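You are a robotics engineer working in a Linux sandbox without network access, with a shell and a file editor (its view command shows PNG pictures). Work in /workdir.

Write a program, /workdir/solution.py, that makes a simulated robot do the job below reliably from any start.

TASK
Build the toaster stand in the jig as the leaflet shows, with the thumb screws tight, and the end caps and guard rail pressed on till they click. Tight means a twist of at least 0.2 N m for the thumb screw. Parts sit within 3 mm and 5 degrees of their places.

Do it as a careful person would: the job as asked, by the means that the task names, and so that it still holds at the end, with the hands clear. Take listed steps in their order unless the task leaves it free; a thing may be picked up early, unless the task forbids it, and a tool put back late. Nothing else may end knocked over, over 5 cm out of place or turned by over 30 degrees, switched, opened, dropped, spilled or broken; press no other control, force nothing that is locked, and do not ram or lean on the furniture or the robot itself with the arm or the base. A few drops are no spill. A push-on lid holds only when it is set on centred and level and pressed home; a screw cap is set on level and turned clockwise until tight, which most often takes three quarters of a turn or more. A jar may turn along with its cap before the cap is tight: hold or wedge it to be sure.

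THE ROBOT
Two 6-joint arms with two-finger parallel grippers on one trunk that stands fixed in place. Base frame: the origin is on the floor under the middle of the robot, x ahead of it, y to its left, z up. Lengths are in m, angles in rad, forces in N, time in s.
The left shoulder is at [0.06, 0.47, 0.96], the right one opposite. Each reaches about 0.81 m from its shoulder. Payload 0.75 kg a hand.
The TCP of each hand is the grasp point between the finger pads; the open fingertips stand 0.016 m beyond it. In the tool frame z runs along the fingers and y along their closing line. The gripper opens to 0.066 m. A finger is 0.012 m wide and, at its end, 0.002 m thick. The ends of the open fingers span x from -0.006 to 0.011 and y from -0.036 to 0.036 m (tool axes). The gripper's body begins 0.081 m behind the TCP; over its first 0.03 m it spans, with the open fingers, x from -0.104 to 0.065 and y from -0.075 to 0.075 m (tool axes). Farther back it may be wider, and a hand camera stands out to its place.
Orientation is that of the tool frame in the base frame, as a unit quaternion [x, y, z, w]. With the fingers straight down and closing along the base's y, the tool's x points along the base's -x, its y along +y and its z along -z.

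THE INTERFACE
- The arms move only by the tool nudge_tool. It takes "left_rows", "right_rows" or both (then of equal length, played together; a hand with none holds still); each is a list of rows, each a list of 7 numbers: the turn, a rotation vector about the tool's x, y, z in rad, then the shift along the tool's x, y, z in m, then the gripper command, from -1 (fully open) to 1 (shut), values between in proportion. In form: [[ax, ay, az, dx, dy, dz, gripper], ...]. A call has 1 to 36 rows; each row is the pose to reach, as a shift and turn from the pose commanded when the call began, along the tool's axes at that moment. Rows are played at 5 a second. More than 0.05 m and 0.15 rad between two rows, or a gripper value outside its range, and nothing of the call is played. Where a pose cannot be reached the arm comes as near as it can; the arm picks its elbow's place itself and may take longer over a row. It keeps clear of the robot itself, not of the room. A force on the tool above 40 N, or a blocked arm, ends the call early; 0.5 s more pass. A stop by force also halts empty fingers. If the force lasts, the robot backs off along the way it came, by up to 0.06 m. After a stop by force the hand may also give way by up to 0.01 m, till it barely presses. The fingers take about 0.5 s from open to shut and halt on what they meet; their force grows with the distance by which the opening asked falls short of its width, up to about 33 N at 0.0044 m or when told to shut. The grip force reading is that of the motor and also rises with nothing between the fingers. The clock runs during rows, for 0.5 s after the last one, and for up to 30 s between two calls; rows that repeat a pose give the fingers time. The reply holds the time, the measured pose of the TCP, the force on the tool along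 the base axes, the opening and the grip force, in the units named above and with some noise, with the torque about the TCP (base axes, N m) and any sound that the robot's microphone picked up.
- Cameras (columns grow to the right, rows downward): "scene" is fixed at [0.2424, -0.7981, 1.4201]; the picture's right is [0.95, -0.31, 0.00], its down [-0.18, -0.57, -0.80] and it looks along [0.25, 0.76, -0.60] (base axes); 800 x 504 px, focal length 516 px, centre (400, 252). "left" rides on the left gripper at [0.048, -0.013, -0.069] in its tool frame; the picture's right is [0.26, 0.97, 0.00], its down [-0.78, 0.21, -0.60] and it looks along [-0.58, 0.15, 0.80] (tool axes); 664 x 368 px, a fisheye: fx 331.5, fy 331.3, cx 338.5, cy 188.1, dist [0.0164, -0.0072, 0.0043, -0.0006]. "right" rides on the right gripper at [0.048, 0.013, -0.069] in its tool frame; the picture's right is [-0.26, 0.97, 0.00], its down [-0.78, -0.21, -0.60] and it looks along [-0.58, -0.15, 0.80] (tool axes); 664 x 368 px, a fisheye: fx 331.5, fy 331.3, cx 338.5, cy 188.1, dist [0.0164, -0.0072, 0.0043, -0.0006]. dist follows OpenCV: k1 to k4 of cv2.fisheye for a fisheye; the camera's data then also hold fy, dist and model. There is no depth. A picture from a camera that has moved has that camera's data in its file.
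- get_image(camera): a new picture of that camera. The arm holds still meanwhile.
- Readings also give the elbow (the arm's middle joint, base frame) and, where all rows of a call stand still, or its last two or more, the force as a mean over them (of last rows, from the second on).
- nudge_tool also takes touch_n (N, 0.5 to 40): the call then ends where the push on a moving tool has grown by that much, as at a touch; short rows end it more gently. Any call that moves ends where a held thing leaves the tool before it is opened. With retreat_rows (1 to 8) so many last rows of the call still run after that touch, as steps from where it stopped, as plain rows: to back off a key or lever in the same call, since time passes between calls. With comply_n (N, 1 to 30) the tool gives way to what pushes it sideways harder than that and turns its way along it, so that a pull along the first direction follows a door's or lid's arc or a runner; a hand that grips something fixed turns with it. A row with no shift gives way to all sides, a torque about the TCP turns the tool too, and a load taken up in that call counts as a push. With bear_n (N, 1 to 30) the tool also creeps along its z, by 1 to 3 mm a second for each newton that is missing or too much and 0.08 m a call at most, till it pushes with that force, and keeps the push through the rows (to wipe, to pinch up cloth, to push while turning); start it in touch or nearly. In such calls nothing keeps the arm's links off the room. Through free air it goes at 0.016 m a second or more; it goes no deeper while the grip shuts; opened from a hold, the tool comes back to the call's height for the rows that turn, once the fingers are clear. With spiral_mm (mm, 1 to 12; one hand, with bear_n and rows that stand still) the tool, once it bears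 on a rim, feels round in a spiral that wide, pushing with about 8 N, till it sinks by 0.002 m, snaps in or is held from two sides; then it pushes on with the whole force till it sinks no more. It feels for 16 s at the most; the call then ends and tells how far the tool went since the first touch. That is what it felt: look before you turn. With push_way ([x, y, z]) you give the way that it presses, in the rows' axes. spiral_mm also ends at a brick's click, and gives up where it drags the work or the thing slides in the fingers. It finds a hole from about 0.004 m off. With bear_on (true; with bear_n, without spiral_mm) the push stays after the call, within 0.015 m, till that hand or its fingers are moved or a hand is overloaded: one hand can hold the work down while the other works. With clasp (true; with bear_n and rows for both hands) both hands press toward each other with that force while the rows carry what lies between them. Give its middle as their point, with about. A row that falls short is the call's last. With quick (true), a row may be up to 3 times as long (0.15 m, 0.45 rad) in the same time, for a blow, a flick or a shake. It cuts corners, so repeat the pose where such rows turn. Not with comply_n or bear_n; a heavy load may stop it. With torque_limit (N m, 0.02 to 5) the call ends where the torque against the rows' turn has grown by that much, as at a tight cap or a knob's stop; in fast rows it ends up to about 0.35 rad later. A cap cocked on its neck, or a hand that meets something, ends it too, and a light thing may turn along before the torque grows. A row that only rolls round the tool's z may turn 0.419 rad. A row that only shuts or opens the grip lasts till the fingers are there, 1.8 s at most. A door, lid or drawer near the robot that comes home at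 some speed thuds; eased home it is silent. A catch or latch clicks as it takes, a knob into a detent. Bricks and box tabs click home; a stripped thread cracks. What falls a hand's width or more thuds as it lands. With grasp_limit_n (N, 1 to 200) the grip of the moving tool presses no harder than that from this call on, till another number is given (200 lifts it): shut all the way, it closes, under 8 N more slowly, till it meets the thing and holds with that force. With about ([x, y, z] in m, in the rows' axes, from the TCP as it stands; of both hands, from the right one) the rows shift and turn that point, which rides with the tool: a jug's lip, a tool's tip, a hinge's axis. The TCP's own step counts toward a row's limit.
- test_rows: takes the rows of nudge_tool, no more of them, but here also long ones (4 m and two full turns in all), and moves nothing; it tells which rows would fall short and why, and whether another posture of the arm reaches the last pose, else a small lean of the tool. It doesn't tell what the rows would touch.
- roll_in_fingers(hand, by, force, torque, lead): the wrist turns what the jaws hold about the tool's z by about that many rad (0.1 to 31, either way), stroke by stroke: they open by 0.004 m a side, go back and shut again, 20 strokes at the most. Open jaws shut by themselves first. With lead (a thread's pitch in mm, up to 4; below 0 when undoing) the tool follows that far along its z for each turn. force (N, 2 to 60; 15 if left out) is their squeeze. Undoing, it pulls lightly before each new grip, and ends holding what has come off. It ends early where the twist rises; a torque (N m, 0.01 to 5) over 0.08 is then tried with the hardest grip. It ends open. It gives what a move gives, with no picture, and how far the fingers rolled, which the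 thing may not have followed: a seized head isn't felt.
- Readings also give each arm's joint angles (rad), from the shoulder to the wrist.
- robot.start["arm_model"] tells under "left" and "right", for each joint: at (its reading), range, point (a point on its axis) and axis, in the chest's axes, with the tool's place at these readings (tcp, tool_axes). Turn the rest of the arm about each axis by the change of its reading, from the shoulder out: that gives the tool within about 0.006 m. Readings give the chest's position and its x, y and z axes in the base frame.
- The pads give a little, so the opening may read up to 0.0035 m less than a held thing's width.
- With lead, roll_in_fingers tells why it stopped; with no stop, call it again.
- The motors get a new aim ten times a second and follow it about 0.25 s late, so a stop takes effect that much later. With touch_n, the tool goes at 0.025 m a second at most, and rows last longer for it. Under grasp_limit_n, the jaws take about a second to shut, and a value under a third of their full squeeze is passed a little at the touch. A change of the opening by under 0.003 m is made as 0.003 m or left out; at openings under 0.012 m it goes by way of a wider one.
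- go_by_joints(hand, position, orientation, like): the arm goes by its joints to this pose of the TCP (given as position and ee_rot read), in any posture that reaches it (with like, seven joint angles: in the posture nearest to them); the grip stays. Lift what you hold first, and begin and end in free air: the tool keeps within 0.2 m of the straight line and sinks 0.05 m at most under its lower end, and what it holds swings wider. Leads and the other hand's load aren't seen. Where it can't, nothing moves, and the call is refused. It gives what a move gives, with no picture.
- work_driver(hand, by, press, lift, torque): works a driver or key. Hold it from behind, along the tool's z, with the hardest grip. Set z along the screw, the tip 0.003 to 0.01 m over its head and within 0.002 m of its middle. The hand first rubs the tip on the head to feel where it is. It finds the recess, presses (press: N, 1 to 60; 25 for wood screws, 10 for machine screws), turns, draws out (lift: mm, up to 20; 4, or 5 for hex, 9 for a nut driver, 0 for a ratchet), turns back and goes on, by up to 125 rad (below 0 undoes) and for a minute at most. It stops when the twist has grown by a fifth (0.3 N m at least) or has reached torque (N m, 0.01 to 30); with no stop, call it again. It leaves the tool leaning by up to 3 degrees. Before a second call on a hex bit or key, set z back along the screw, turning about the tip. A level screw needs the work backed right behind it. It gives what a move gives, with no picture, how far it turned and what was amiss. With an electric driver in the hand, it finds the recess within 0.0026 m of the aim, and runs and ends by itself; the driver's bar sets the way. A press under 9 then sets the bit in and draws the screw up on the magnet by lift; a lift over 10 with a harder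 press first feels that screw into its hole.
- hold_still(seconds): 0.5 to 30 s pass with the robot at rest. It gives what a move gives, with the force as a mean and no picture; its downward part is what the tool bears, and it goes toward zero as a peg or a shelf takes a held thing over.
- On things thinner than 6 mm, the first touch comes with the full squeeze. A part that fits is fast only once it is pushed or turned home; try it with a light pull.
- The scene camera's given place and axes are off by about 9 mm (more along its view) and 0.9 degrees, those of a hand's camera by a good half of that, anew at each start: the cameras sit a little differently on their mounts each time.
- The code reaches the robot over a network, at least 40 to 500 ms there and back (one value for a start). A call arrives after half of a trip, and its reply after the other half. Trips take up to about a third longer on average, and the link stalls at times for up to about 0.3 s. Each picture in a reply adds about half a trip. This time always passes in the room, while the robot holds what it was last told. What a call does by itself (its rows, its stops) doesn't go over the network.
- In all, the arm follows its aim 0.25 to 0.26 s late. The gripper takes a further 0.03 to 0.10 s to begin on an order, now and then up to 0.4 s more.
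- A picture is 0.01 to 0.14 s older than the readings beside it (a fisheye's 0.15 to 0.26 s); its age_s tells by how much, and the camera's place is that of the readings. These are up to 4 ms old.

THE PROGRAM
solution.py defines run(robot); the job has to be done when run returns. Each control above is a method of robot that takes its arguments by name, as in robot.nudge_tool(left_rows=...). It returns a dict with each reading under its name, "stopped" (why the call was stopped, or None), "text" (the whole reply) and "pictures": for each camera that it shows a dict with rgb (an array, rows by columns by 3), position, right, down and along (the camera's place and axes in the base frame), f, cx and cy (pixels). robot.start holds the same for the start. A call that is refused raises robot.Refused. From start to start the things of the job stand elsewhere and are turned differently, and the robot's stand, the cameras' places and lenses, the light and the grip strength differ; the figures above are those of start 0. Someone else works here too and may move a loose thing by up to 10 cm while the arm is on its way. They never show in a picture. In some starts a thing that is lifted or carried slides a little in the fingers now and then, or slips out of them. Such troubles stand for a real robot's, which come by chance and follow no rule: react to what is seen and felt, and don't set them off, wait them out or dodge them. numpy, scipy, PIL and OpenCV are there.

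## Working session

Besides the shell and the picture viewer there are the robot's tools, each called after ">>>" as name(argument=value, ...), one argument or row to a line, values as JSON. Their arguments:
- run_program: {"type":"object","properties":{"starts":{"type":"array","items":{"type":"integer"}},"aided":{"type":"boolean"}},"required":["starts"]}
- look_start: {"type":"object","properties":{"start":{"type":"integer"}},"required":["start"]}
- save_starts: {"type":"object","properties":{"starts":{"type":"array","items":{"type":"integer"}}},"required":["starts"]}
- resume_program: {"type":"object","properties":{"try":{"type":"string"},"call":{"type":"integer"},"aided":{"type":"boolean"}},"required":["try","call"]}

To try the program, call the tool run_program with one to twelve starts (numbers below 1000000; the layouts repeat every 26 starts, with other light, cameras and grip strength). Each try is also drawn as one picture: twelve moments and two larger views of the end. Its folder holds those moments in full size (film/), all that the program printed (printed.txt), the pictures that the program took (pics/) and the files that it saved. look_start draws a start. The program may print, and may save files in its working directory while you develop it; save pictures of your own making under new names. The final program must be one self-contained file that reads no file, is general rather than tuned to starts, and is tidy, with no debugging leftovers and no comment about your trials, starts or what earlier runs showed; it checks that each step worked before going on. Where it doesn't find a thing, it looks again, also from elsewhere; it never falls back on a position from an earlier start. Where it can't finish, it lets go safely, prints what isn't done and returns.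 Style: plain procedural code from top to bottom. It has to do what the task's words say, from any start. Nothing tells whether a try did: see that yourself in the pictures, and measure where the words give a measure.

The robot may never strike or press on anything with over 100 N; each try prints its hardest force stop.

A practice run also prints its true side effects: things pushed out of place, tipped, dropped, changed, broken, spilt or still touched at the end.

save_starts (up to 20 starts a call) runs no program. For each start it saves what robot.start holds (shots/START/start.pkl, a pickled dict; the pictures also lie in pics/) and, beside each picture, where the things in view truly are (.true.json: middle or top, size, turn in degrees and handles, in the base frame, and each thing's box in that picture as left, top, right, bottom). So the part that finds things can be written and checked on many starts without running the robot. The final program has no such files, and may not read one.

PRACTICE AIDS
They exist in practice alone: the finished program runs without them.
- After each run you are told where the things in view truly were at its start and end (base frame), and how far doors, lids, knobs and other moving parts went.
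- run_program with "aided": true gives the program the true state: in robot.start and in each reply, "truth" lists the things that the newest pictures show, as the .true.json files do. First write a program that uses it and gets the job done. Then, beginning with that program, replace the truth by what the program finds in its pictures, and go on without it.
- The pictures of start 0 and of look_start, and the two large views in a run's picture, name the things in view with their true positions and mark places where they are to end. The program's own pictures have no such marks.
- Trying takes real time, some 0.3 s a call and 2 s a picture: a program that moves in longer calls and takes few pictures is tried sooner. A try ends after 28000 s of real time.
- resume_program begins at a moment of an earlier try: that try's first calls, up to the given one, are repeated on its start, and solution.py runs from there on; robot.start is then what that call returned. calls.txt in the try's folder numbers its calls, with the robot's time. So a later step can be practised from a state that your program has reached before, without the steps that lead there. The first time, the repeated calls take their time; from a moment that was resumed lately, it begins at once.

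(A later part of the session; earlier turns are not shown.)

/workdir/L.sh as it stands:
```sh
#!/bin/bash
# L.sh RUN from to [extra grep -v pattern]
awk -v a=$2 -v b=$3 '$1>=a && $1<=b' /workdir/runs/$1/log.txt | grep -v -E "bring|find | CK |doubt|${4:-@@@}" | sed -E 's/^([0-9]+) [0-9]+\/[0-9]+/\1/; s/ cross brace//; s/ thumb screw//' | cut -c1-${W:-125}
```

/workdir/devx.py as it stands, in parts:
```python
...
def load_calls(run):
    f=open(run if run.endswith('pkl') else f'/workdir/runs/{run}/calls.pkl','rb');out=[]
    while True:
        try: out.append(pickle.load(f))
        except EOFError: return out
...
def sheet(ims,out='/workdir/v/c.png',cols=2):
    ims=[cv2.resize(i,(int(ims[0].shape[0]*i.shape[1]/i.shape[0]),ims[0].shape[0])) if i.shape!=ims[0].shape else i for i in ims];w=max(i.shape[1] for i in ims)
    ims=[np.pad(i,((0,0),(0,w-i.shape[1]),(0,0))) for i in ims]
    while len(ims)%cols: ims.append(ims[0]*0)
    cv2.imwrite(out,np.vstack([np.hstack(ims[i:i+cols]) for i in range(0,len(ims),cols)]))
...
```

```bash
cd /workdir && cat src/l_hands.py
```

```text
# ---------------------------------------------------------------- keeping track

PADS = np.array([0.003, 0, 0.008])
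JIG_LIFT, JIG_PULL = 18, 23


def landmarks():
    return [thing for thing in world.things if thing.kind not in SMALL and not in_hand(thing)]


def look_at(camera, *things, but=None):
    """Take a picture and fit the large things and these to it; gives the view."""
    return look(camera, [*(other for other in landmarks() if not any(other is thing for thing in (*things, but))), *things])


def watch(arm, thing, points, before, close=False, lowest=10 * DEG):
    """A picture of some points of a thing from a new side, in a list that is empty if the hand finds no way to one."""
    near, far = (0.1, 0.22) if close or thing.kind in SMALL else (0.2, 0.38)
    eyes = [view.pose[:3, 3] for view in before]
    if arm.held or not (go_to_see(arm, points, near, far, eyes, lowest) or go_to_see(arm, points, far, 2 * far, eyes, lowest)):
        return []
    return [look_at(arm.name, but=thing)]


def take_views(thing, views):
    for view in views:
        measure_things(view, [thing])
        trace("view", view.camera, view.fits[thing.name], snap(view))  #D
    take_reading(world.reading)


def doubt_between(thing, other, points):
    """How unsure the places of some of a thing's points are, sideways, as seen from another body."""
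    T, rates = place(thing), rates_between(thing, other)
    sideways = [(step_at(T[:3, 3], point) @ rates)[3:5] for point in carry(T, points)]
    return max(np.sqrt(np.linalg.eigvalsh(J @ world.spread @ J.T)[-1]) for J in sideways)


def unsettle_stand():
    for thing in landmarks():
        if thing.done or thing.kind == "jig":
            unsettle(thing, 0.1, 0.4)


def slip_of(thing, turn_deg, shift_mm):
    """The spread of a held thing that may have turned about the closing line and slid between the pads."""
    tool = place(thing.parent)
    M = step_at(carry(tool, PADS), place(thing)[:3, 3]) @ both(tool[:3, :3])
    pried = 2.5 if thing.kind in ("shelf", "rail") else 1
    return M @ size_of(turn_deg * np.array([0.4 * pried, 1, 0.4]), shift_mm * np.array([1, 0.3, 1])) @ M.T


def swings_in_hand(arm, attempt):
    """Poses into which the held thing may have swung about the closing line; more of them with each attempt."""
    swings = (0, 20, -20, 45, -45, 75, -75) if arm.held.kind in SMALL else (0, 10, -10, 22, -22, 34, -34, 46, -46, 60, -60)
    return [turned(place(arm.held), swing * DEG * arm.pose[:3, 1], carry(arm.pose, PADS)) for swing in swings[:3 + 4 * attempt]]


def best_fit(thing, views, starts, spread):
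    return max((fit_near(thing, views, start, spread) for start in starts), key=lambda each: each.merit)


def see_snapped(arm):
    """A brace held by its edges has snapped flat between the pads; its holes show which way it has rolled."""
    thing, views = arm.held, [look_at(arm.name)]
    T, pads = place(thing), carry(arm.pose, PADS)
    for end in carry(T, tips_of("brace")):
        views += watch(other_arm(arm), thing, end + np.outer((0, 0.015), Z), views, close=True)
    flat = turned(T, np.arctan2(T[:3, 2] @ arm.pose[:3, 1], T[:3, 1] @ arm.pose[:3, 1]) * T[:3, 0])
    starts = [turned(flat, swing * DEG * arm.pose[:3, 1], pads) for swing in (0, 8, -8, 18, -18)]
    flat = best_fit(thing, views, starts, slip_of(thing, 6, 4)).pose
    options = [flat, turned(flat, np.pi / 2 * flat[:3, 0])]
    holes = [np.array([lay_on([view], BRACE_HOLES, T, size_of(0.1, 0.7), thing_hulls(thing))[2:] for view in views])
             for T in options]
    trace("holes", holes[0].ravel(), holes[1].ravel())  #D
    thing.pose = inverse(arm.pose) @ options[int(np.argmax([(seen[:, 0] - 0.45) @ seen[:, 1] for seen in holes]))]
    arm.width, thing.lodged = 15 * MM, False
    loosen(thing, slip_of(thing, 1.5, 1.5))
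    take_views(thing, views)
    raise Trouble("it has snapped round in the fingers")


def see_mouth(cap, views):
    """A cap looks much alike from both ends; turn it over if pictures that face an end show its mouth at the other one."""
    signs = np.zeros(2)
    for view in views:
        refresh(view)
        for k, T in enumerate((place(cap), variants("cap", place(cap))[-1])):
            if unit(T[:3, 3] - view.pose[:3, 3]) @ T[:3, 2] > 0.35:
                fit, count = lay_on([view], CAP_MOUTH, T, size_of(0.5, 0.35), thing_hulls(cap))[2:]
                signs[k] += (fit - 0.58) * count * (count >= 20)
    take_reading(world.reading)
    trace("mouth", signs)  #D
    if signs[1] > signs[0] + 3:
        cap.pose = turned(cap.pose, np.pi * cap.pose[:3, 0], middle_of(cap.form, cap.pose))
        loosen(cap, slack_of(cap, place(cap), 1.5))
        take_views(cap, views)


def see_held(arm, views=None):
    """Find how the held thing sits in the fingers; if it seems to have shifted, the other hand looks too."""
    if arm.held.kind == "brace" and arm.width > 0.02 and arm.opening < 0.0155:
        see_snapped(arm)
    thing, views = arm.held, views or [look_at(arm.name)]
    slack = 2.5 if thing.kind in SMALL else 1.5
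    for attempt in range(4):
        best = near = fit_near(thing, views, place(thing), slip_of(thing, slack, 1.5))
        if near.fit < 0.72 and near.count >= 12:
            far = best_fit(thing, views, swings_in_hand(arm, attempt), slip_of(thing, 4 * slack, 4))
            best = far if far.fit > near.fit + 0.1 and far.merit > near.merit else near
            trace("held far", far.fit, far.count, step_between(place(thing), far.pose) * np.repeat([1 / DEG, 1 / MM], 3))  #D
        trace("held", near.fit, near.count, in_hand_text(arm))  #D
        swung = best.fit > np.clip(near.fit + 0.2, 0.5, 0.62) and len(views) > 1
        if (near.fit > 0.58 or near.count < 12) if best is near else swung:
            if best is not near:
                thing.pose = inverse(arm.pose) @ best.pose
            loosen(thing, slip_of(thing, slack, 1.5))
            take_views(thing, views)
            if thing.kind == "cap":
                see_mouth(thing, views)
            return
        for view in views[-1:]: snap(view)  #D
        if attempt < 3:
            views = views + watch(other_arm(arm), thing, carry(arm.pose, PADS), views)
    if thing.kind in SMALL:
        set_aside(arm)
    raise Trouble("it has shifted in the fingers")


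def see_rail(arm, views):
    """Find the held rail in the other hand's pictures; it rolls about its wire, which its own hand cannot see."""
    rail, T, pads = arm.held, place(arm.held), carry(arm.pose, PADS)
    roll = step_at(pads, T[:3, 3]) @ np.append(3 * DEG * T[:3, 0], (0, 0, 0))
    spread, best = slip_of(rail, 2, 1.5) + np.outer(roll, roll) + size_of(0.5, (1.5, 1.5, 3)), Record(pose=T, fit=0)
    for width in (1, 1, 2, 4) if views else ():
        starts = [turned(T, swing * arm.pose[:3, 1], pads) for swing in RANDOM.normal(0, 4 * width * DEG, 25)]
        starts = [turned(start, RANDOM.normal(0, 8 * width * DEG) * start[:3, 0], pads) for start in starts]
        best = best_fit(rail, views, [best_fit(rail, views, starts + [best.pose] * 4, spread).pose] * 8, 0.3 * spread)
        trace("rail", best.fit, best.count, step_between(T, best.pose) * np.repeat([1 / DEG, 1 / MM], 3))  #D
        if best.fit > 0.82:
            break
    if best.fit < 0.64:
        raise Trouble("it has shifted in the fingers")
    rail.pose = inverse(arm.pose) @ turned(T, step_between(T, best.pose)[:3], pads)
    loosen(rail, slack_of(rail, best.pose, 2))
    learn(rates_between(rail, mounted("shelf")[0]), step_between(place(rail), best.pose), slack_of(rail, best.pose, 0.2))


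# ---------------------------------------------------------------- taking and leaving

def go_to(arm, T):
    """Travel to a pose; if the other arm is in the way, it makes room."""
    q, other = readings_for(arm, T), other_arm(arm)
    if leeway(q) < -0.08:
        raise Trouble("it is out of reach")
    if not other.held and gap_between(arm, q) < FAR:
        park(other)
    wide = ((0.036, 800), (0.029, 2000)) if load_of(arm) > HEAVY else ()
    if not travel(arm, q, (*wide, (0.025, 400), (0.019, 1200), (0.013, 1200))):
        if not other.held:
            park(other)
        if not travel(arm, q, ((0.013, 1200), (0.008, 2400))):
            raise Trouble("there is no way there")


def approach(arm, target, back, tolerance):
    """Bring the pads to a pose, or to some way before it, along the fingers."""
    return bring(arm, backed(target, back), [PADS], target[:3, 2], tolerance, 3)


def close_on(thing, grip):
    """Go for a thing and shut the fingers on it."""
    arm, opening = grip.arm, grip.width + 2 * grip.margin
    arm.grip = grip_for(opening)
    go_to(arm, backed(place(thing) @ grip.tool, BACK_OFF))
    if in_hand(thing):
        loosen(thing, slip_of(thing, 1.5, 1.5))
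    else:
        unsettle(thing, 1.5 if thing.kind in SMALL else 0.4, 1.5)
    for back, tolerance in ((0.02, 1.5 * MM), (0, 1.2 * MM)):
        view = look_at(arm.name, thing)
        trace("before", thing.name, view.fits[thing.name], snap(view))  #D
        if belies(view, thing):
            trouble = "it is not where it was"
            break
        if not approach(arm, place(thing) @ grip.tool, back, tolerance):
            trouble = "the fingers have met something"
            break
    else:
        set_grip(arm, 1.0)
        arm.width, arm.grip_cost, trouble = grip.width, grip.cost, "the fingers have missed it"
        trace("shut", arm.opening / MM, "of", grip.width / MM)  #D
        if max(grip.width - 4.5 * MM, 0.3 * grip.width) < arm.opening < grip.width + 1.6 * MM:
            return
        set_grip(arm, grip_for(max(opening, arm.opening + 0.006)))
    glide(arm, backed(place(thing) @ grip.tool, BACK_OFF))
    if not in_hand(thing) and thing.kind != "jig":
        forget(thing)
    raise Trouble(trouble)


def note_held(arm, thing, grip):
    """The fingers have drawn the thing between them."""
    attach(thing, arm)
    arm.held, arm.borne, wanted = thing, 1.0, inverse(grip.tool)
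    loosen(thing, slip_of(thing, 1.5, 1))
    step = step_at(thing.pose[:3, 3], PADS) @ step_between(thing.pose, wanted)
    rates = np.zeros((3, len(world.spread)))
    rates[:, thing.slot] = step_at(thing.pose[:3, 3], PADS)[[0, 2, 4]]
    world.spread[thing.slot, thing.slot] += np.diag([step[0], 0, step[2], 0, step[4], 0]) ** 2
    learn(rates, step[[0, 2, 4]], np.diag([1.5 * DEG, 1.5 * DEG, 0.5 * MM]) ** 2)
    thing.G0 = (arm, thing.pose.copy())  #D


def let_go(arm, opening, parent=None, spread=None):
    """Open the fingers, wider where there is room, and back off along them."""
    thing, way = arm.held, np.array([backed(arm.pose, share * BACK_OFF) for share in (0, 0.5, 1)])
    if room_gap(hand_at(arm, way, np.full(3, opening + 0.02)), obstacles([thing])).min() > 8 * MM:
        opening += 0.02
    if thing:
        attach(thing, parent)
        loosen(thing, size_of(1.5, 1.5) if spread is None else spread, middle_of(thing.form, place(thing)))
    arm.held = None
    set_grip(arm, grip_for(opening))
    glide(arm, backed(arm.pose, BACK_OFF))


def wiggle(arm, start, target, radius, twist=0.0):
    """Go from one pose to another in a widening and narrowing spiral."""
    step, shares = step_between(start, target), np.linspace(0, 1, 24)
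    sizes, angles = np.sin((0.25 + 0.75 * shares) * np.pi), 23 * shares * np.pi / 4
    poses = [moved(start, share * step
                   + size * np.array([0, 0, twist * np.sin(0.6 * a), radius * np.cos(a), radius * np.sin(a), 0]))
             for share, size, a in zip(shares, sizes, angles)]
    follow(arm, readings_for(arm, poses), free=False)


def way_out(thing):
    """The first shift that lifts a thing most freely from among the others."""
    arm, placed = in_hand(thing), obstacles([thing])
    ways = [Z, unit(0.1 * Z - arm.pose[:3, 2])]
    ways += [unit((np.cos(a), np.sin(a), rise)) for rise in (2, 0.8) for a in np.arange(8) * np.pi / 4]
    balls = np.vstack([placed_balls(place(thing), thing.form.balls), placed_balls(arm.pose, hand_balls(arm, arm.opening))])
    before = room_gap(balls[:, None], placed)
    steps = np.linspace(0.15, 1, 7)[:, None, None] * PICK_LIFTS[thing.kind]
    rubbing = [np.maximum(np.minimum(before, 2 * MM) - room_gap((balls + np.append(way, 0) * steps)[:, :, None], placed), 0)
               .max(1).sum() + 0.01 * (1 - way[2]) for way in ways]
    return ways[int(np.argmin(rubbing))] * PICK_LIFTS[thing.kind]


def comes_along(arm, tray, height):
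    """Whether a tray has risen with the part that is being drawn out of it."""
    unsettle(tray, 0.4, 1.5)
    views, T = [look_at(arm.name)], place(tray)
    M = step_at(middle_of(arm.held.form, place(arm.held)), T[:3, 3])
    lying = fit_near(tray, views, T, slack_of(tray, T, 1))
    risen = lying if lying.fit > 0.72 else fit_near(tray, views, raised(T, 0.8 * height),
                                                    M @ size_of(250 * height, 300 * height) @ M.T)
    trace("tray", lying.fit, lying.count, risen.fit, snap(views[0]))  #D
    return risen.fit > max(lying.fit + 0.1, 0.6)


def draw_out(arm, bearer):
    """Lift the held part out of its hole; if it binds there, set it back and shake it loose."""
    thing, start, tray = arm.held, arm.pose, bearer if "tray" in bearer.kind else None
    for radius in np.array([2.5 * (thing.kind == "rail" or not tray), 2.5, 3.5, 4.5]) * MM:
        last = start
        for height in (0.011, 0.024):
            if radius:
                wiggle(arm, last, raised(start, height), radius, 1.5 * DEG)
            else:
                glide(arm, raised(start, height), speed=0.2)
            last = raised(start, height)
            if tray and comes_along(arm, tray, height):
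                break
        else:
            return glide(arm, raised(start, PICK_LIFTS[thing.kind]), speed=0.25)
        glide(arm, start, speed=0.15, free=False)
    let_go(arm, arm.width + 2 * MARGINS[-1], tray)
    raise Trouble("it sticks in its tray")


def draw_forth(shelf, grip):
    """Draw the shelf along its tray to where the fingers can come straight down on its pocket."""
    arm, tray = grip.arm, shelf.parent
    close_on(shelf, grip)
    start = shelf.home = place(shelf)
    note_held(arm, shelf, grip)
    arm.borne, hold = 0.4, inverse(shelf.pose)
    glide(arm, raised(start, 0.004) @ hold, raised(drawn_forth(start), 0.004) @ hold, speed=0.15, free=False)
    arm.borne = 0.0
    glide(arm, drawn_forth(start) @ hold, speed=0.15, free=False)
    let_go(arm, grip.width + 2 * grip.margin)
    set_place(shelf, drawn_forth(start), size_of((0.2, 0.2, 3), (4, 4, 0.4)))
    if tray:
        unsettle(tray, 0.5, 2)
    if not shows(look_at(arm.name), shelf):
        forget(shelf)
        raise Trouble("it has not come along")


def rake(thing, plan):
    """Press the tips of the shut fingers lightly on a thing and drag it along."""
    arm, shift = plan.first.arm, plan.to.pose[:3, 3] - place(thing)[:3, 3]
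    arm.grip = 1.0
    world.raked.append(place(thing)[:3, 3])
< truncated lines 309-314 >
...4), shift), shifted(raised(T, 0.004), shift), speed=0.15, free=False)
        glide(arm, backed(arm.pose, BACK_OFF))
        set_place(thing, shifted(place(thing), shift), size_of((1, 1, 10), (4, 4, 0.5)), thing.parent)
    arm.grip = -1.0
    forget(thing)


def drag_jig(arm, socket, target, way):
    """Draw the held jig along a way till a socket is abreast of a place, in short steps and watching it.

    The hand bears as much of the jig's weight as it can without lifting it or being stopped by force.
    """
    jig, pull, lift, stops, stalls = things_of("jig")[0], np.zeros(3), 0.0, 0, 0
    hold = inverse(jig.pose) @ arm.pose
    for _ in range(40):
        rest, before = (target - carry(jig.pose, socket)) @ way, arm.pose[:3, 3]
        trace("slide", (target - carry(jig.pose, socket)) / MM, pull, lift, yaw_of(jig.pose) / DEG, np.array(world.reading[arm.name + "_force"]), (arm.pose - jig.pose @ hold)[2, 3] / MM)  #D
        if abs(rest) < 3 * MM or arm.opening < 0.02 or stops > 1 or stalls > 2:
            break
        step = np.clip(rest, -0.007, 0.007) * way
        aim = aims_for(arm, readings_for(arm, [shifted(jig.pose @ hold, step)]))[0]
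        aim += give_under(arm, pull + lift * Z, carry(arm.pose, PADS))
        reply = play(arm, np.linspace(arm.aim, aim, 5)[[1, 2, 3, 4, 4]], free=False)
        went, rise = (arm.pose[:3, 3] - before) * (1, 1, 0), (arm.pose - jig.pose @ hold)[2, 3]
        pull, jig.pose = pull + 450 * (step - went), shifted(jig.pose, went)
        stops, stalls = stops + bool(reply["stopped"]), (stalls + 1) * (norm(pull) > JIG_PULL and norm(went) < 0.7 * MM)
        pull *= min(1, JIG_PULL / max(norm(pull), 1))
        felt = np.array(reply[arm.name + "_force"])
        spare = -8 if reply["stopped"] else 4 if felt[2] > 0 else 0.4 * (31 - norm(felt))
        lift = np.clip(lift + min(4, spare, (2 * MM - rise) / MM), 0, JIG_LIFT)
        for thing in landmarks():
            if thing.parent is None:
                unsettle(thing, 0.3 + 120 * norm(went), 1 + 400 * norm(went))
        unsettle_stand()
        for camera in ("scene", arm.name):
            look_at(camera)
    glide(arm, jig.pose @ hold, free=False)


def slide_jig(arm, shift):
    """Slide the jig by the front socket on this arm's side; sideways and ahead in turn, which takes less force."""
    jig, socket = things_of("jig")[0], np.array([-POST_X, -arm.sign * FRAME_Y, 30]) * MM
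    if arm.held or other_arm(arm).held:
        raise Trouble("the hands are not free to slide it")
    for world.boldness in range(3):
        if plan := drawing_plan(jig, [jig.pose], grips_of("jig").tools[:, 1, 3] * socket[1] > 0):
            break
    else:
        raise Trouble("its socket is out of reach")
    arm, target = plan.first.arm, carry(jig.pose, socket) + shift
    close_on(jig, plan.first)
    for way in (Y, X):
        drag_jig(arm, socket, target, way)
    let_go(arm, plan.first.width + 2 * plan.first.margin)
    unsettle(jig, 0.3, 1)
    look_at(arm.name)


def tip_up(arm):
    """Raise the shelf by its pocket till it all but hangs from the fingers, then lift it."""
    tools = tipping(place(arm.held)) @ inverse(arm.held.pose)
    arm.borne = 0.5
    follow(arm, paced(arm, [arm.q, *readings_for(arm, raised(tools[1:-1], -MM))], 0.4), free=False)
    arm.borne = 1.0
    glide(arm, tools[-1], speed=0.25)


def pick_up(thing, grip):
    arm, bearer = grip.arm, thing.parent
    close_on(thing, grip)
    thing.home, loose = place(thing), lies_loose(thing)
    note_held(arm, thing, grip)
    if thing.kind == "shelf":
        tip_up(arm)
    elif loose:
        glide(arm, shifted(arm.pose, way_out(thing)), speed=0.25)
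    elif bearer and (thing.lodged or thing.kind in ("rail", "screw", "hook")):
        draw_out(arm, bearer)
    else:
        glide(arm, raised(arm.pose, PICK_LIFTS[thing.kind]), speed=0.25)
    trace("lifted", arm.opening / MM)  #D
    for other in world.things:
        if not other.done and other is not thing and norm(middle_of(other.form, place(other)) - thing.home[:3, 3]) < 0.2:
            unsettle(other, 0.3, 1.2 if other is bearer else 0.5)
    see_held(arm)


def carry_to(arm, T):
    go_to(arm, T @ inverse(arm.held.pose))


def pass_over(thing, plan):
    """Pass a thing from one hand to the other in the air."""
    giver, taker = plan.first.arm, plan.last.arm
    carry_to(giver, plan.to.pose)
    views = [look_at(giver.name)]
    if thing.kind == "shelf":
        views += watch(taker, thing, carry(place(thing), [plan.last.tool[:3, 3], thing.form.centre]), [])
    see_held(giver, views)
    grip = Record(**{**vars(plan.last), "margin": MARGINS[thing.kind in SMALL]})
    close_on(thing, grip)
    giver.held = None
    set_grip(giver, grip_for(giver.width + 2 * grip.margin))
    note_held(taker, thing, grip)
    glide(giver, backed(giver.pose, BACK_OFF))
    park(giver)
    see_held(taker)


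def put_down(arm, T, margin):
    """Leave the held thing at rest in a pose."""
    thing = arm.held
    carry_to(arm, raised(T, 0.03))
    see_held(arm)
    bring(arm, raised(T, 0.008) @ inverse(thing.pose), thing.pose[None, :3, 3], -Z, 2 * MM, 2)
    glide(arm, raised(T, -0.001) @ inverse(thing.pose), free=False)
    let_go(arm, arm.width + 2 * margin, spread=size_of(6, 3))
    thing.lodged, thing.moves = False, thing.moves + 1
    view = look_at(arm.name, thing)
    trace("put down", view.fits[thing.name], snap(view))  #D
    if not shows(view, thing):
        forget(thing)
        raise Trouble("it has rolled away")
    note_bearers()


def hand_back(arm):
    """Pass a large thing to the other hand; that takes the shelf by a pocket."""
    grips = grips_with_own(arm)
    start = costs_in_place(arm, grips, np.arange(len(grips.costs)) == 0)
    end = costs_in_place(other_arm(arm), grips, grips.widths < 16 * MM)
    plan = cheapest(hand_over_plan(arm.held, grips, arm, start, end) for _ in range(3))
    if not plan:
        raise Trouble("the other hand cannot take it")
    trace("PLAN back", plan_text(arm.held, plan))  #D
    pass_over(arm.held, plan)


def set_aside(arm):
    """Be rid of the held thing: a small one is let go just over a free floor, another goes back the way it came."""
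    thing, spots = arm.held, np.array(floor_spots())
    beyond = leeway(readings_for(arm, thing.home @ inverse(thing.pose))) < 0
    if arm.width > 16 * MM if thing.kind == "shelf" else beyond and thing.kind not in SMALL:
        return hand_back(arm)
    if thing.kind in SMALL and len(spots):
        turns = Rotation.random(2500, rng=RANDOM).as_matrix()
        poses, above, beside = laid_at(thing, spots[RANDOM.integers(len(spots), size=len(turns))], turns)
        costs = 60 * (turns @ thing.form.centre)[:, 2] - 60 * (turns @ thing.form.corners.T)[:, 2].min(1)
        costs += 6 * ramp(above, 0.012, 0.004) + 9 * (beside < MM)
        tools = raised(poses, 0.002) @ inverse(thing.pose)
        for _ in range(8):
            tight = room_gap(hand_at(arm, tools, np.full(len(tools), arm.opening + 0.016)), obstacles([thing])) < 2.5 * MM
            tools[tight, 2, 3] += 0.002
            costs += 0.6 * tight
        costs += 9 * tight + reach_cost(arm, 0, tools, raised(tools, 0.03), backed(tools, BACK_OFF))
        go_to(arm, raised(tools[costs.argmin()], 0.03))
        glide(arm, tools[costs.argmin()], speed=0.2, free=False)
    else:
        way = tipping(thing.home)[::-1] if thing.kind == "shelf" else [raised(thing.home, PICK_LIFTS[thing.kind]), thing.home]
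        carry_to(arm, way[0])
        glide(arm, *(T @ inverse(thing.pose) for T in way[1:]), speed=0.2, free=False)
    let_go(arm, arm.opening + 0.016)
    forget(thing)


# ---------------------------------------------------------------- fitting a part into its seat

def gauge(arm, seat):
    """Look, also with the other hand, until it is sure enough how the held part stands to its seat."""
    thing, other, tips = arm.held, other_arm(arm), tips_of(seat.kind)
    points = np.vstack([carry(place(thing), tips), carry(raised(goal_of(seat), DEPTHS[thing.kind]), tips)])
    views = [look_at(arm.name)]
    views += watch(other, thing, points, views)
    if seat.kind == "rail" or seat.kind == "brace" and arm.width > 0.02:
        for end in ends_of(seat.kind, raised(goal_of(seat), DEPTHS[seat.kind])) * 2:
            views += watch(other, thing, end, views, close=True)
    if seat.kind == "rail":
        return see_rail(arm, views[1:])
    see_held(arm, views)
    for _ in range(2):
        trace("doubt", doubt_between(thing, seat.base, tips) / MM)  #D
        if doubt_between(thing, seat.base, tips) > (0.8 if thing.kind in SMALL else 0.6) * MM:
            more = watch(other, thing, points, views)
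            take_views(thing, more)
            views += more


def height_over(thing, goal):
    tips = tips_of(thing.kind)
    return carry(inverse(goal) @ place(thing), tips)[:, 2].mean() - tips[:, 2].mean()


def sink(arm, seat, turns):
    """Lower the held part into its seat; False if it stays on top."""
    thing, depth, opening = arm.held, DEPTHS[seat.kind], arm.opening
    goal = goal_of(seat, turns)
    tips = carry(thing.pose, tips_of(thing.kind))

    def tool_at(height):
        return raised(goal, height) @ inverse(thing.pose)

    bring(arm, tool_at(depth + 0.004), tips, -Z, 0.9 * MM, 5)
    height, lowest = depth + 0.004, seat.rest - 3 * MM
    while height > lowest:
        lower = max(height - (0.01 if height > depth else 0.008), lowest)
        if not glide(arm, tool_at(lower), start=tool_at(height), speed=0.15, free=False):
            return False
        height = lower
        trace("sink", height / MM, "is", height_over(thing, goal) / MM, off_target(arm, tool_at(height), tips, -Z)[0] / MM, arm.opening / MM)  #D
        on_thread = thing.kind == "screw" and seat.rest and height == lowest
        for radius, slack in ((2.5 * MM, 0.6 * MM), (4.5 * MM, 1.6 * MM), (None, 3 * MM)):
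            if arm.opening < opening - 3.5 * MM:
                return False
            if height_over(thing, goal) < max(height, seat.rest) + (slack if on_thread else 3.5 * MM):
                break
            if radius is None:
                return False
            wiggle(arm, tool_at(height), tool_at(height), radius, 0.3 * radius / max(np.ptp(tips, axis=0).max() / 2, 0.02))
            trace("wiggled", height_over(thing, goal) / MM)  #D
        if thing.kind == "shelf" and height > 0.012 and off_target(arm, tool_at(height), tips, -Z)[0] > 1.8 * MM:
            bring(arm, tool_at(height), tips, -Z, 1.5 * MM, 2)
    return True


def misfit(seat, T):
    """How far a part at this pose is from its seat, where 1 is the most that may be."""
    steps = np.array([step_between(goal_of(seat, k), T) for k in range(TURNS.get(seat.kind, 1))])
    if not seat.fast:
        steps[:, 5] -= np.clip(steps[:, 5], 0, seat.rest)
    if seat.kind == "screw":
        steps[:, 2] = 0
    leaning = np.linalg.norm(steps[:, :3], axis=1) / ((12 if seat.kind in SMALL else 4.5) * DEG)
    return np.maximum(leaning, np.linalg.norm(steps[:, 3:], axis=1) / (2.8 * MM)).min()


def whereabouts(thing, seat, turns, views):
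    """Where the pictures show a part: in its seat, unless another pose fits them clearly better."""
    goal, depth = raised(goal_of(seat, turns), seat.rest * (not seat.fast)), DEPTHS[seat.kind]
    best = fit_near(thing, views, goal, slack_of(thing, goal, 0.8))
    best.astray = False
    if best.fit < 0.88:
        starts = [place(thing), raised(goal, depth / 3), raised(goal, 0.8 * depth)]
        if seat.kind == "rail":
            for side, tip in itertools.product(SIDES, carry(goal, tips_of("rail"))):
                starts += [turned(goal, side * 3 * DEG * Z, tip), turned(goal, side * 10 * DEG * goal[:3, 0], tip + 0.061 * Z)]
        stray = best_fit(thing, views, starts, slack_of(thing, goal, 4))
        stray.astray = misfit(seat, stray.pose) > 1
        trace("where", best.fit, best.count, "stray", stray.fit, stray.count, step_between(goal, stray.pose) * np.repeat([1 / DEG, 1 / MM], 3))  #D
        if stray.fit > max(best.fit + 0.06, 0.6) and stray.merit > best.merit:
            best = stray
    best.seated = best.fit > 0.58 and not best.astray
    return best


def has_gone_astray(arm, seat, turns):
    """Whether the held part is seen beside its seat; the other hand looks at a brace's far end and at both of the rail's."""
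    thing, views = arm.held, [look_at(name) for name in HANDS if name != arm.name or seat.kind != "rail"]
    ends = sorted(ends_of(seat.kind, goal_of(seat)), key=lambda end: -norm(end[0] - arm.pose[:3, 3]))
    for end in ends[:{"brace": 1, "rail": 2}.get(seat.kind, 0)]:
        views += watch(other_arm(arm), thing, end, [], close=True)
        snap(views[-1])  #D
    found = whereabouts(thing, seat, turns, views)
    return found.astray or found.fit < 0.5 and found.count > 100


def lift_off(arm, seat, turns):
    """Raise the held part till it is clear of its seat."""
    glide(arm, raised(arm.pose, DEPTHS[seat.kind] + 0.012 - height_over(arm.held, goal_of(seat, turns))), free=False)


def set_in(arm, seat, turns):
    """Bring the held part over its seat and lower it in."""
    thing, clicks, planned = arm.held, world.clicks, arm.held.pose
    carry_to(arm, raised(goal_of(seat, turns), hover_of(seat.kind)))
    mark_point("hover")  #D
    for _ in range(3):
        gauge(arm, seat)
        if norm(step_between(planned, thing.pose)[:3]) > (15 if thing.kind in SMALL else 8) * DEG:
            raise Trouble("it has turned in the fingers")
        sunk = sink(arm, seat, turns)
        unsettle_stand()
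        if world.clicks > clicks or sunk and not has_gone_astray(arm, seat, turns):
            return
        lift_off(arm, seat, turns)
        if thing.kind == "cap":
            see_mouth(thing, watch(other_arm(arm), thing, carry(place(thing), 0.02 * Z), [], lowest=35 * DEG))
    raise Trouble("it does not go in")


def seen_in(arm, thing, seat, turns):
    """Look whether a part that has been let go is in its seat, and from other sides if that is in doubt.

    A hook's head looks much alike from all sides, so its wire has to be seen as well.
    """
    hook, views = seat.kind == "hook", [look_at(name, but=thing) for name in HANDS]
    points = carry(goal_of(seat), HOOK_POINTS if hook else np.vstack([tips_of(seat.kind), thing.form.centre]))
    if hook:
        views = watch(arm, thing, points, views) or views
    for watcher in (arm, other_arm(arm), None):
        found = whereabouts(thing, seat, turns, views)
        if found.seated and found.fit > 0.74 * hook or not watcher:
            break
        views += watch(watcher, thing, points, views)
    trace("seen", seat.name, found.fit, found.count, found.seated)  #D
    if found.fit > 0.58 + 0.06 * hook:
        set_place(thing, found.pose, slack_of(thing, found.pose, 1), seat.base)
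        take_views(thing, views)
        return found.seated
    for view in views: snap(view)  #D
    forget(thing)
    return False
```

```bash
cd /workdir && ls runs/051_start212/snap | sort -n | awk -F. '$1>=265 && $1<=345' | tr '\n' ' '; sed -n '268,292p' runs/051_start212/calls.txt | cut -c1-120 | awk 'NR%3==1'; W=150 ./L.sh 051_start212 637 700 'view \|find ' | head -40;  W=150 ./L.sh 051_start212 909 953 'view \|find ' | head -40
```

```text
265.jpg 292.jpg 294.jpg 297.jpg 320.jpg 322.jpg 324.jpg 343.jpg 345.jpg 268 567.5 s get_image
271 573.0 s get_image
274 585.8 s nudge_tool
277 595.6 s nudge_tool
280 612.5 s nudge_tool
283 623.1 s nudge_tool
286 640.8 s nudge_tool
289 648.5 s get_image
292 658.4 s get_image
637 held 0.77 198.0 [-0.0 0.0 -0.0 0.0 0.0 0.1] op 18.6
637 view right (0.84 199) 
637 PLAN brace 14 direct 3.05 r t51 az14 m5 [-19   5   4] -> r t56 az12 m9 [-19   5   4] back 0
652 held 0.89 733.0 [-5.0 -0.4 1.8 -1.0 0.0 -1.0] op 18.6
652 view right (0.93 199) 
652 view left (0.89 100) 
652 view left (0.89 117) 
652 view left (0.83 112) 
652 view left (0.89 114) 
652 view left (0.87 89) 
655 view left (0.82 46) 
657 sink 12.0 is 13.3 0.82 18.2
658 sink 4.00 is 5.75 0.52 18.2
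659 sink -3.00 is 2.48 1.48 17.3
663 where 0.69 303.0 stray 0.86 315.0 [-0.0 7.6 0.1 -0.0 1.1 1.9]
664 !! nudge_tool stopped in row 3 (right hand): the force on the tool passed its limit at 40 N (the readings are from after the stop); the commanded 
675 held 0.81 705.0 [-6.5 -0.2 2.1 -0.1 -0.8 -2.8] op 17.0
675 view right (0.73 189) 
675 view left (0.89 136) 
675 view left (0.75 33) 
675 view left (0.83 108) 
675 view left (0.84 160) 
675 view left (0.94 76) 
677 view left (0.71 107) 
678 !! nudge_tool stopped in row 3 (right hand): the force on the tool passed its limit at 40 N (the readings are from after the stop); the commanded 
679 !! nudge_tool stopped in row 4 (right hand): the force on the tool passed its limit at 40 N (the readings are from after the stop); the commanded 
680 !! nudge_tool stopped in row 3 (right hand): the force on the tool passed its limit at 40 N (the readings are from after the stop); the commanded 
697 holes [0.0 0.0 0.0 0.0 0.3 13.0] [0.0 0.0 1.0 8.0 0.9 9.0]
697 view right (0.92 123) 
697 view left (0.86 93) 
697 view left (0.89 118) 
697 TROUBLE it has snapped round in the fingers
697 PLAN brace 14 hand over 9.20 r t59 az11 m5 [-18   6   2] -> l t53 az-141 m9 [-57  -3   3]  0
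700 held 0.93 128.0 [-30.3 -0.7 6.4 0.3 -0.0 -1.3] op 14.4
700 view right (0.93 129) 
909 held 0.90 203.0 [-0.0 -0.0 -0.0 0.2 -0.0 0.1] op 19.2
909 view left (0.90 206) 
909 PLAN brace 30 direct 2.39 l t60 az0 m5 [19  6  5] -> l t51 az-13 m9 [19  6  5] front 0
922 held far 0.64 626.0 [0.9 1.9 1.5 -4.0 2.3 1.7]
922 held 0.63 638.0 [-0.1 0.4 -0.3 -1.1 -0.3 0.4] op 19.2
922 view left (0.39 222) 
922 view right (0.93 86) 
922 view right (0.98 75) 
922 view right (0.90 63) 
922 view right (0.83 93) 
922 view right (0.82 94) 
925 view right (0.80 105) 
927 view right (0.85 125) 
931 sink 12.0 is 18.1 3.55 19.2
932 wiggled 11.8
952 holes [0.5 7.0 0.1 7.0 0.4 10.0] [0.0 0.0 0.0 0.0 0.8 12.0]
952 view left (0.84 135) 
952 view right (0.81 34) 
952 view right (0.90 156) 
952 TROUBLE it has snapped round in the fingers
952 PLAN brace 30 hand over 5.47 l t52 az-13 m5 [17 -7 -3] -> r t34 az43 m9 [-17   5   5]  0
```

```bash
cd /workdir && python -c "
import cv2,numpy as np
exec(open('final.py').read());exec(open('devx.py').read())
sheet([cv2.imread(f'runs/051_start212/snap/{n}.jpg') for n in (292,297,652,922)])
"; python - <<'E'
import sys
sys.argv=['x']
exec(open('/workdir/final.py').read());exec(open('/workdir/devx.py').read())
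C=load_calls('051_start212')
for i in list(range(297,312))+list(range(655,666))+list(range(676,682))+list(range(928,934)):
    k,kw,r=C[i]
    if k!='get_image':
        h='left' if i>900 else 'right'
        print(i,k,np.round(np.array(r[h+'_position'])*1000,1),r[h+'_force'],r[h+'_opening'],r[h+'_finger_force'],(r.get('stopped') or '')[:20])
E
```

```text
298 nudge_tool [ 670.4 -112.9  828.3] [-1.5, -0.6, 2.8] 0.0173 33.0 
299 nudge_tool [ 670.  -113.3  826.3] [-1.6, -2.2, 2.9] 0.0173 32.5 
300 nudge_tool [ 670.3 -111.5  826.5] [4.8, 4.7, 1.9] 0.0173 32.6 
301 nudge_tool [ 671.6 -112.4  817.9] [-12.1, -9.8, 4.8] 0.0173 33.3 
302 nudge_tool [ 674.8 -109.6  818.9] [-9.6, -8.3, 7.7] 0.0173 32.9 
303 nudge_tool [ 671.4 -113.4  810.3] [-11.7, -10.2, 4.5] 0.0173 33.1 
304 nudge_tool [ 673.6 -113.1  810. ] [-11.8, -8.3, 9.3] 0.0173 33.0 
305 nudge_tool [ 673.4 -113.3  809.3] [-6.3, -5.5, 6.0] 0.0166 33.2 
306 nudge_tool [ 675.  -114.8  809.3] [-14.9, -14.2, 6.2] 0.0157 32.8 
307 nudge_tool [ 673.4 -116.3  811.3] [13.9, 9.4, -2.3] 0.0157 33.0 stopped in row 4 (ri
309 nudge_tool [ 673.5 -116.3  811.2] [12.6, 9.7, -2.0] 0.0157 33.2 
311 nudge_tool [ 673.6 -116.4  811.2] [8.5, 6.1, -1.4] 0.0157 32.9 
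656 nudge_tool [669.4 -74.9 826.8] [4.2, 4.7, 2.1] 0.0182 33.3 
657 nudge_tool [669.6 -74.6 817.9] [-14.0, -13.1, 5.5] 0.0182 32.8 
658 nudge_tool [669.4 -75.2 810.4] [-17.6, -14.0, 6.0] 0.0182 32.8 
659 nudge_tool [670.3 -75.  807.1] [-7.8, -7.2, 5.0] 0.0173 32.9 
662 nudge_tool [670.4 -74.8 807.1] [-7.0, -6.6, 5.3] 0.0173 33.3 
664 nudge_tool [669.9 -75.9 809.8] [4.5, 3.7, 0.7] 0.0173 32.8 stopped in row 3 (ri
676 nudge_tool [670.1 -75.8 809.3] [0.1, 0.1, 0.9] 0.017 32.9 
678 nudge_tool [670.4 -77.7 810.5] [-13.2, -13.7, 3.3] 0.0166 32.9 stopped in row 3 (ri
679 nudge_tool [670.4 -78.1 813.7] [0.6, 1.5, -2.2] 0.0166 33.1 stopped in row 4 (ri
680 nudge_tool [670.3 -77.8 816.2] [7.0, 5.7, -2.6] 0.0163 33.7 stopped in row 3 (ri
928 nudge_tool [527.3 -24.3 833.7] [-9.8, 15.8, 3.8] 0.0192 32.9 
929 nudge_tool [525.6 -23.1 829.4] [-6.7, 9.5, 2.3] 0.0192 33.0 
930 nudge_tool [527.  -23.4 830.8] [-0.2, 0.3, 1.9] 0.0192 32.6 
931 nudge_tool [527.5 -26.7 827.9] [-3.5, 7.3, 2.6] 0.0192 32.9 
932 nudge_tool [527.5 -22.2 821.9] [8.2, -11.0, -3.8] 0.0141 33.0 
933 nudge_tool [526.  -21.2 837.2] [-0.4, 0.6, -9.4] 0.0141 32.8 
```

View /workdir/v/c.png

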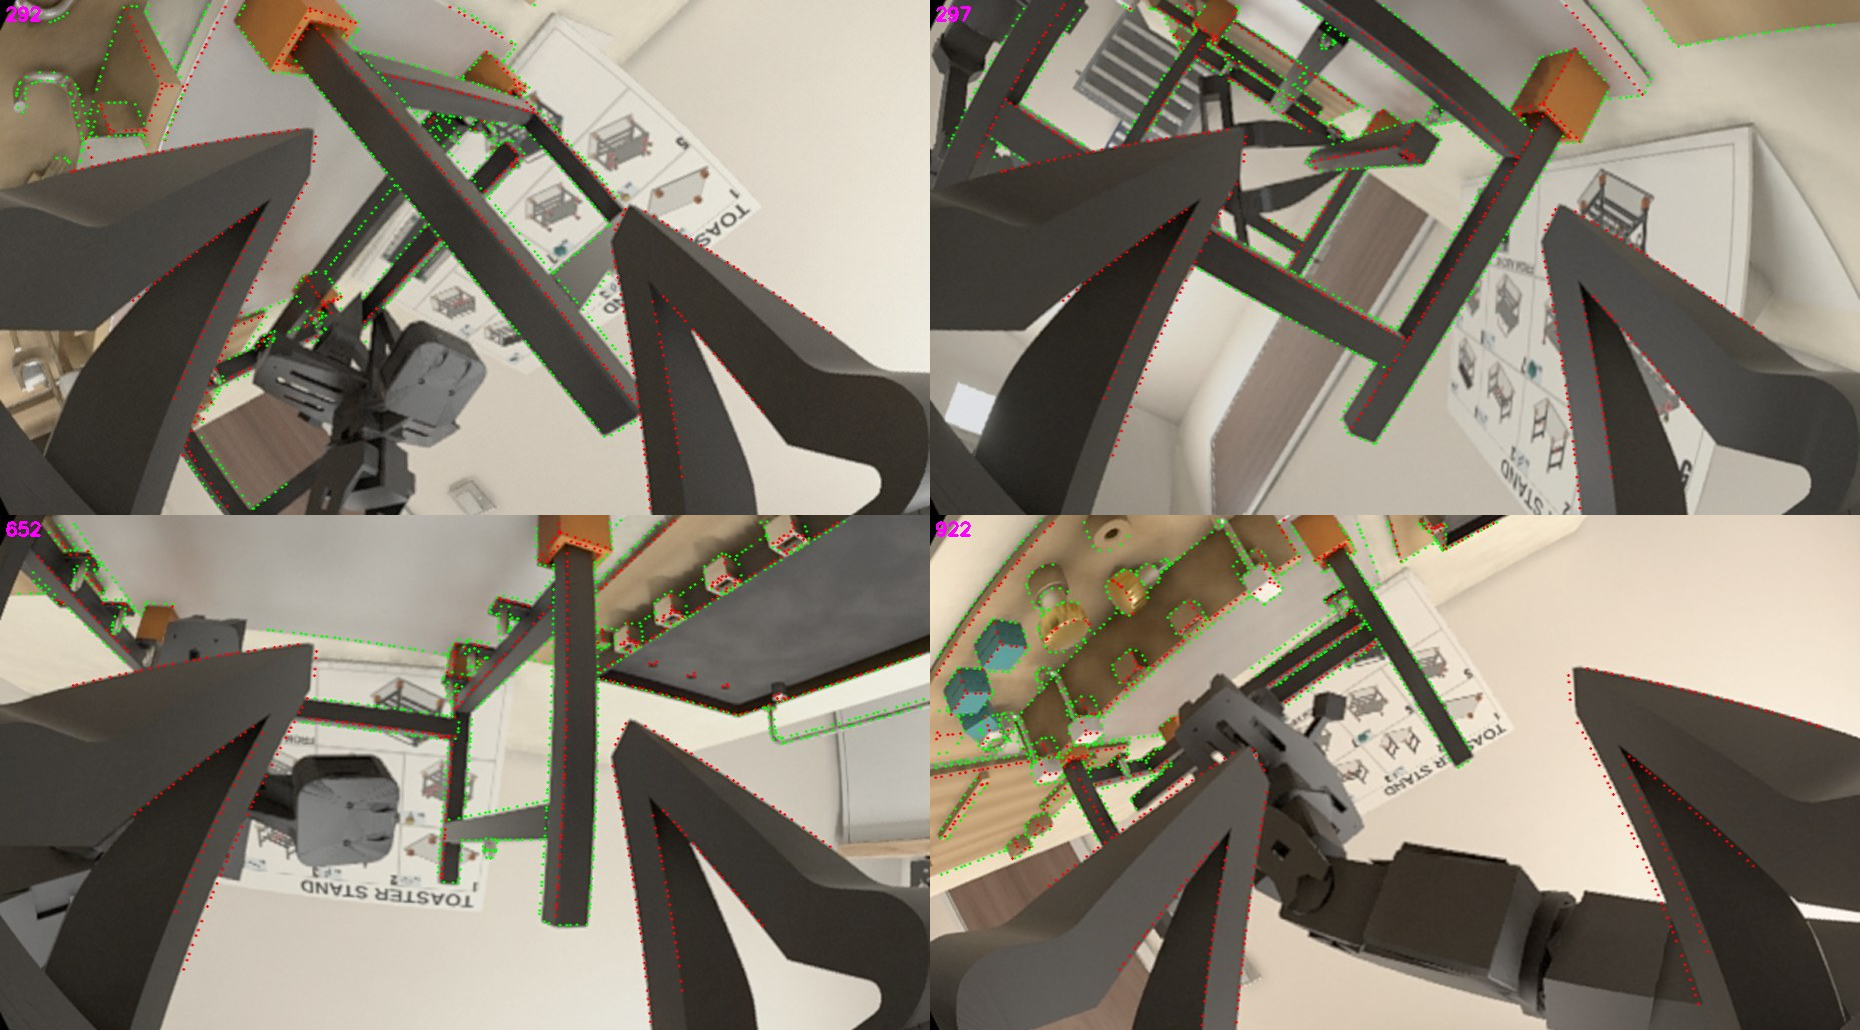

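```bash
cd /workdir; grep -n "slipped" runs/051_start213/log.txt runs/051_start214/log.txt | cut -c1-200; n=$(grep "slipped" runs/051_start213/log.txt | head -1 | cut -d' ' -f1); W=190 ./L.sh 051_start213 $((n-22)) $((n+3)) 'view \|find '; grep -l "slipped out" runs/0{35,38,39,44,45,51}_*/printed.txt | while read f; do echo "$f: $(grep 'slipped out' $f | tr '\n' ';')"; done
```

```text
runs/051_start213/log.txt:803:1138 5796/210 TROUBLE it has slipped out of the fingers
runs/051_start214/log.txt:871:1224 5375/215 TROUBLE it has slipped out of the fingers
1116 shut 28.8 of 29.5
1117 lifted 28.8
1118 held 0.72 273.0 [0.0 0.0 0.0 0.0 0.0 0.1] op 28.8
1118 view left (0.72 273) 
1118 PLAN hook 24 hand over 8.39 l t6 az85 m5 [ 4 12 -1] -> r t19 az88 m9 [-5 -5 19]  0
1122 held far 0.72 273.0 [1.4 3.7 -3.2 1.8 -0.4 0.1]
1122 held 0.70 271.0 [1.4 -2.7 0.9 0.4 0.4 -0.5] op 28.8
1122 view left (0.69 269) 
1124 before hook 24 (0.79 49) 
1127 before hook 24 (0.86 55) 
1131 shut 15.2 of 19.2
1132 !! nudge_tool None (heard: thud)
1133 !! nudge_tool None (heard: thud)
1134 !! nudge_tool stopped in row 10 (left hand): the force on the tool passed its limit at 40 N (the readings are from after the stop) (hand on the other arm); the commanded pose is now the
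1135 held far 0.60 12.0 [-11.3 -16.3 -7.0 10.7 -7.4 0.6]
1135 held 0.64 28.0 [-0.0 0.0 0.0 0.1 -0.0 -0.1] op 14.7
1135 view right (0.68 30) 
1135 PLAN hook 24 direct 1.41 r t22 az96 m5 [-5 -8 37] -> r t12 az90 m9 [-5 -8 37] hook 1 0
1138 TROUBLE it has slipped out of the fingers
runs/035_start103/printed.txt: shelf: it has slipped out of the fingers;
runs/038_start106/printed.txt: back cross brace: it has slipped out of the fingers;
runs/038_start112/printed.txt: back cross brace: it has slipped out of the fingers;
runs/038_start114/printed.txt: guard rail: it has slipped out of the fingers;
runs/039_start147/printed.txt: back cross brace: it has slipped out of the fingers;front left thumb screw: it has slipped out of the fingers;
runs/039_start163/printed.txt: brace: it has slipped out of the fingers;
runs/044_start160/printed.txt: back left thumb screw: it has slipped out of the fingers;front left thumb screw: it has slipped out of the fingers;
runs/044_start168/printed.txt: back cross brace: it has slipped out of the fingers;front cross brace: it has slipped out of the fingers;
runs/044_start172/printed.txt: middle cross brace: it has slipped out of the fingers;back left thumb screw: it has slipped out of the fingers;hook: it has slipped out of the fingers;
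runs/045_start190/printed.txt: front right thumb screw: it has slipped out of the fingers;
runs/051_start213/printed.txt: hook: it has slipped out of the fingers;
runs/051_start214/printed.txt: hook 4: it has slipped out of the fingers;
```

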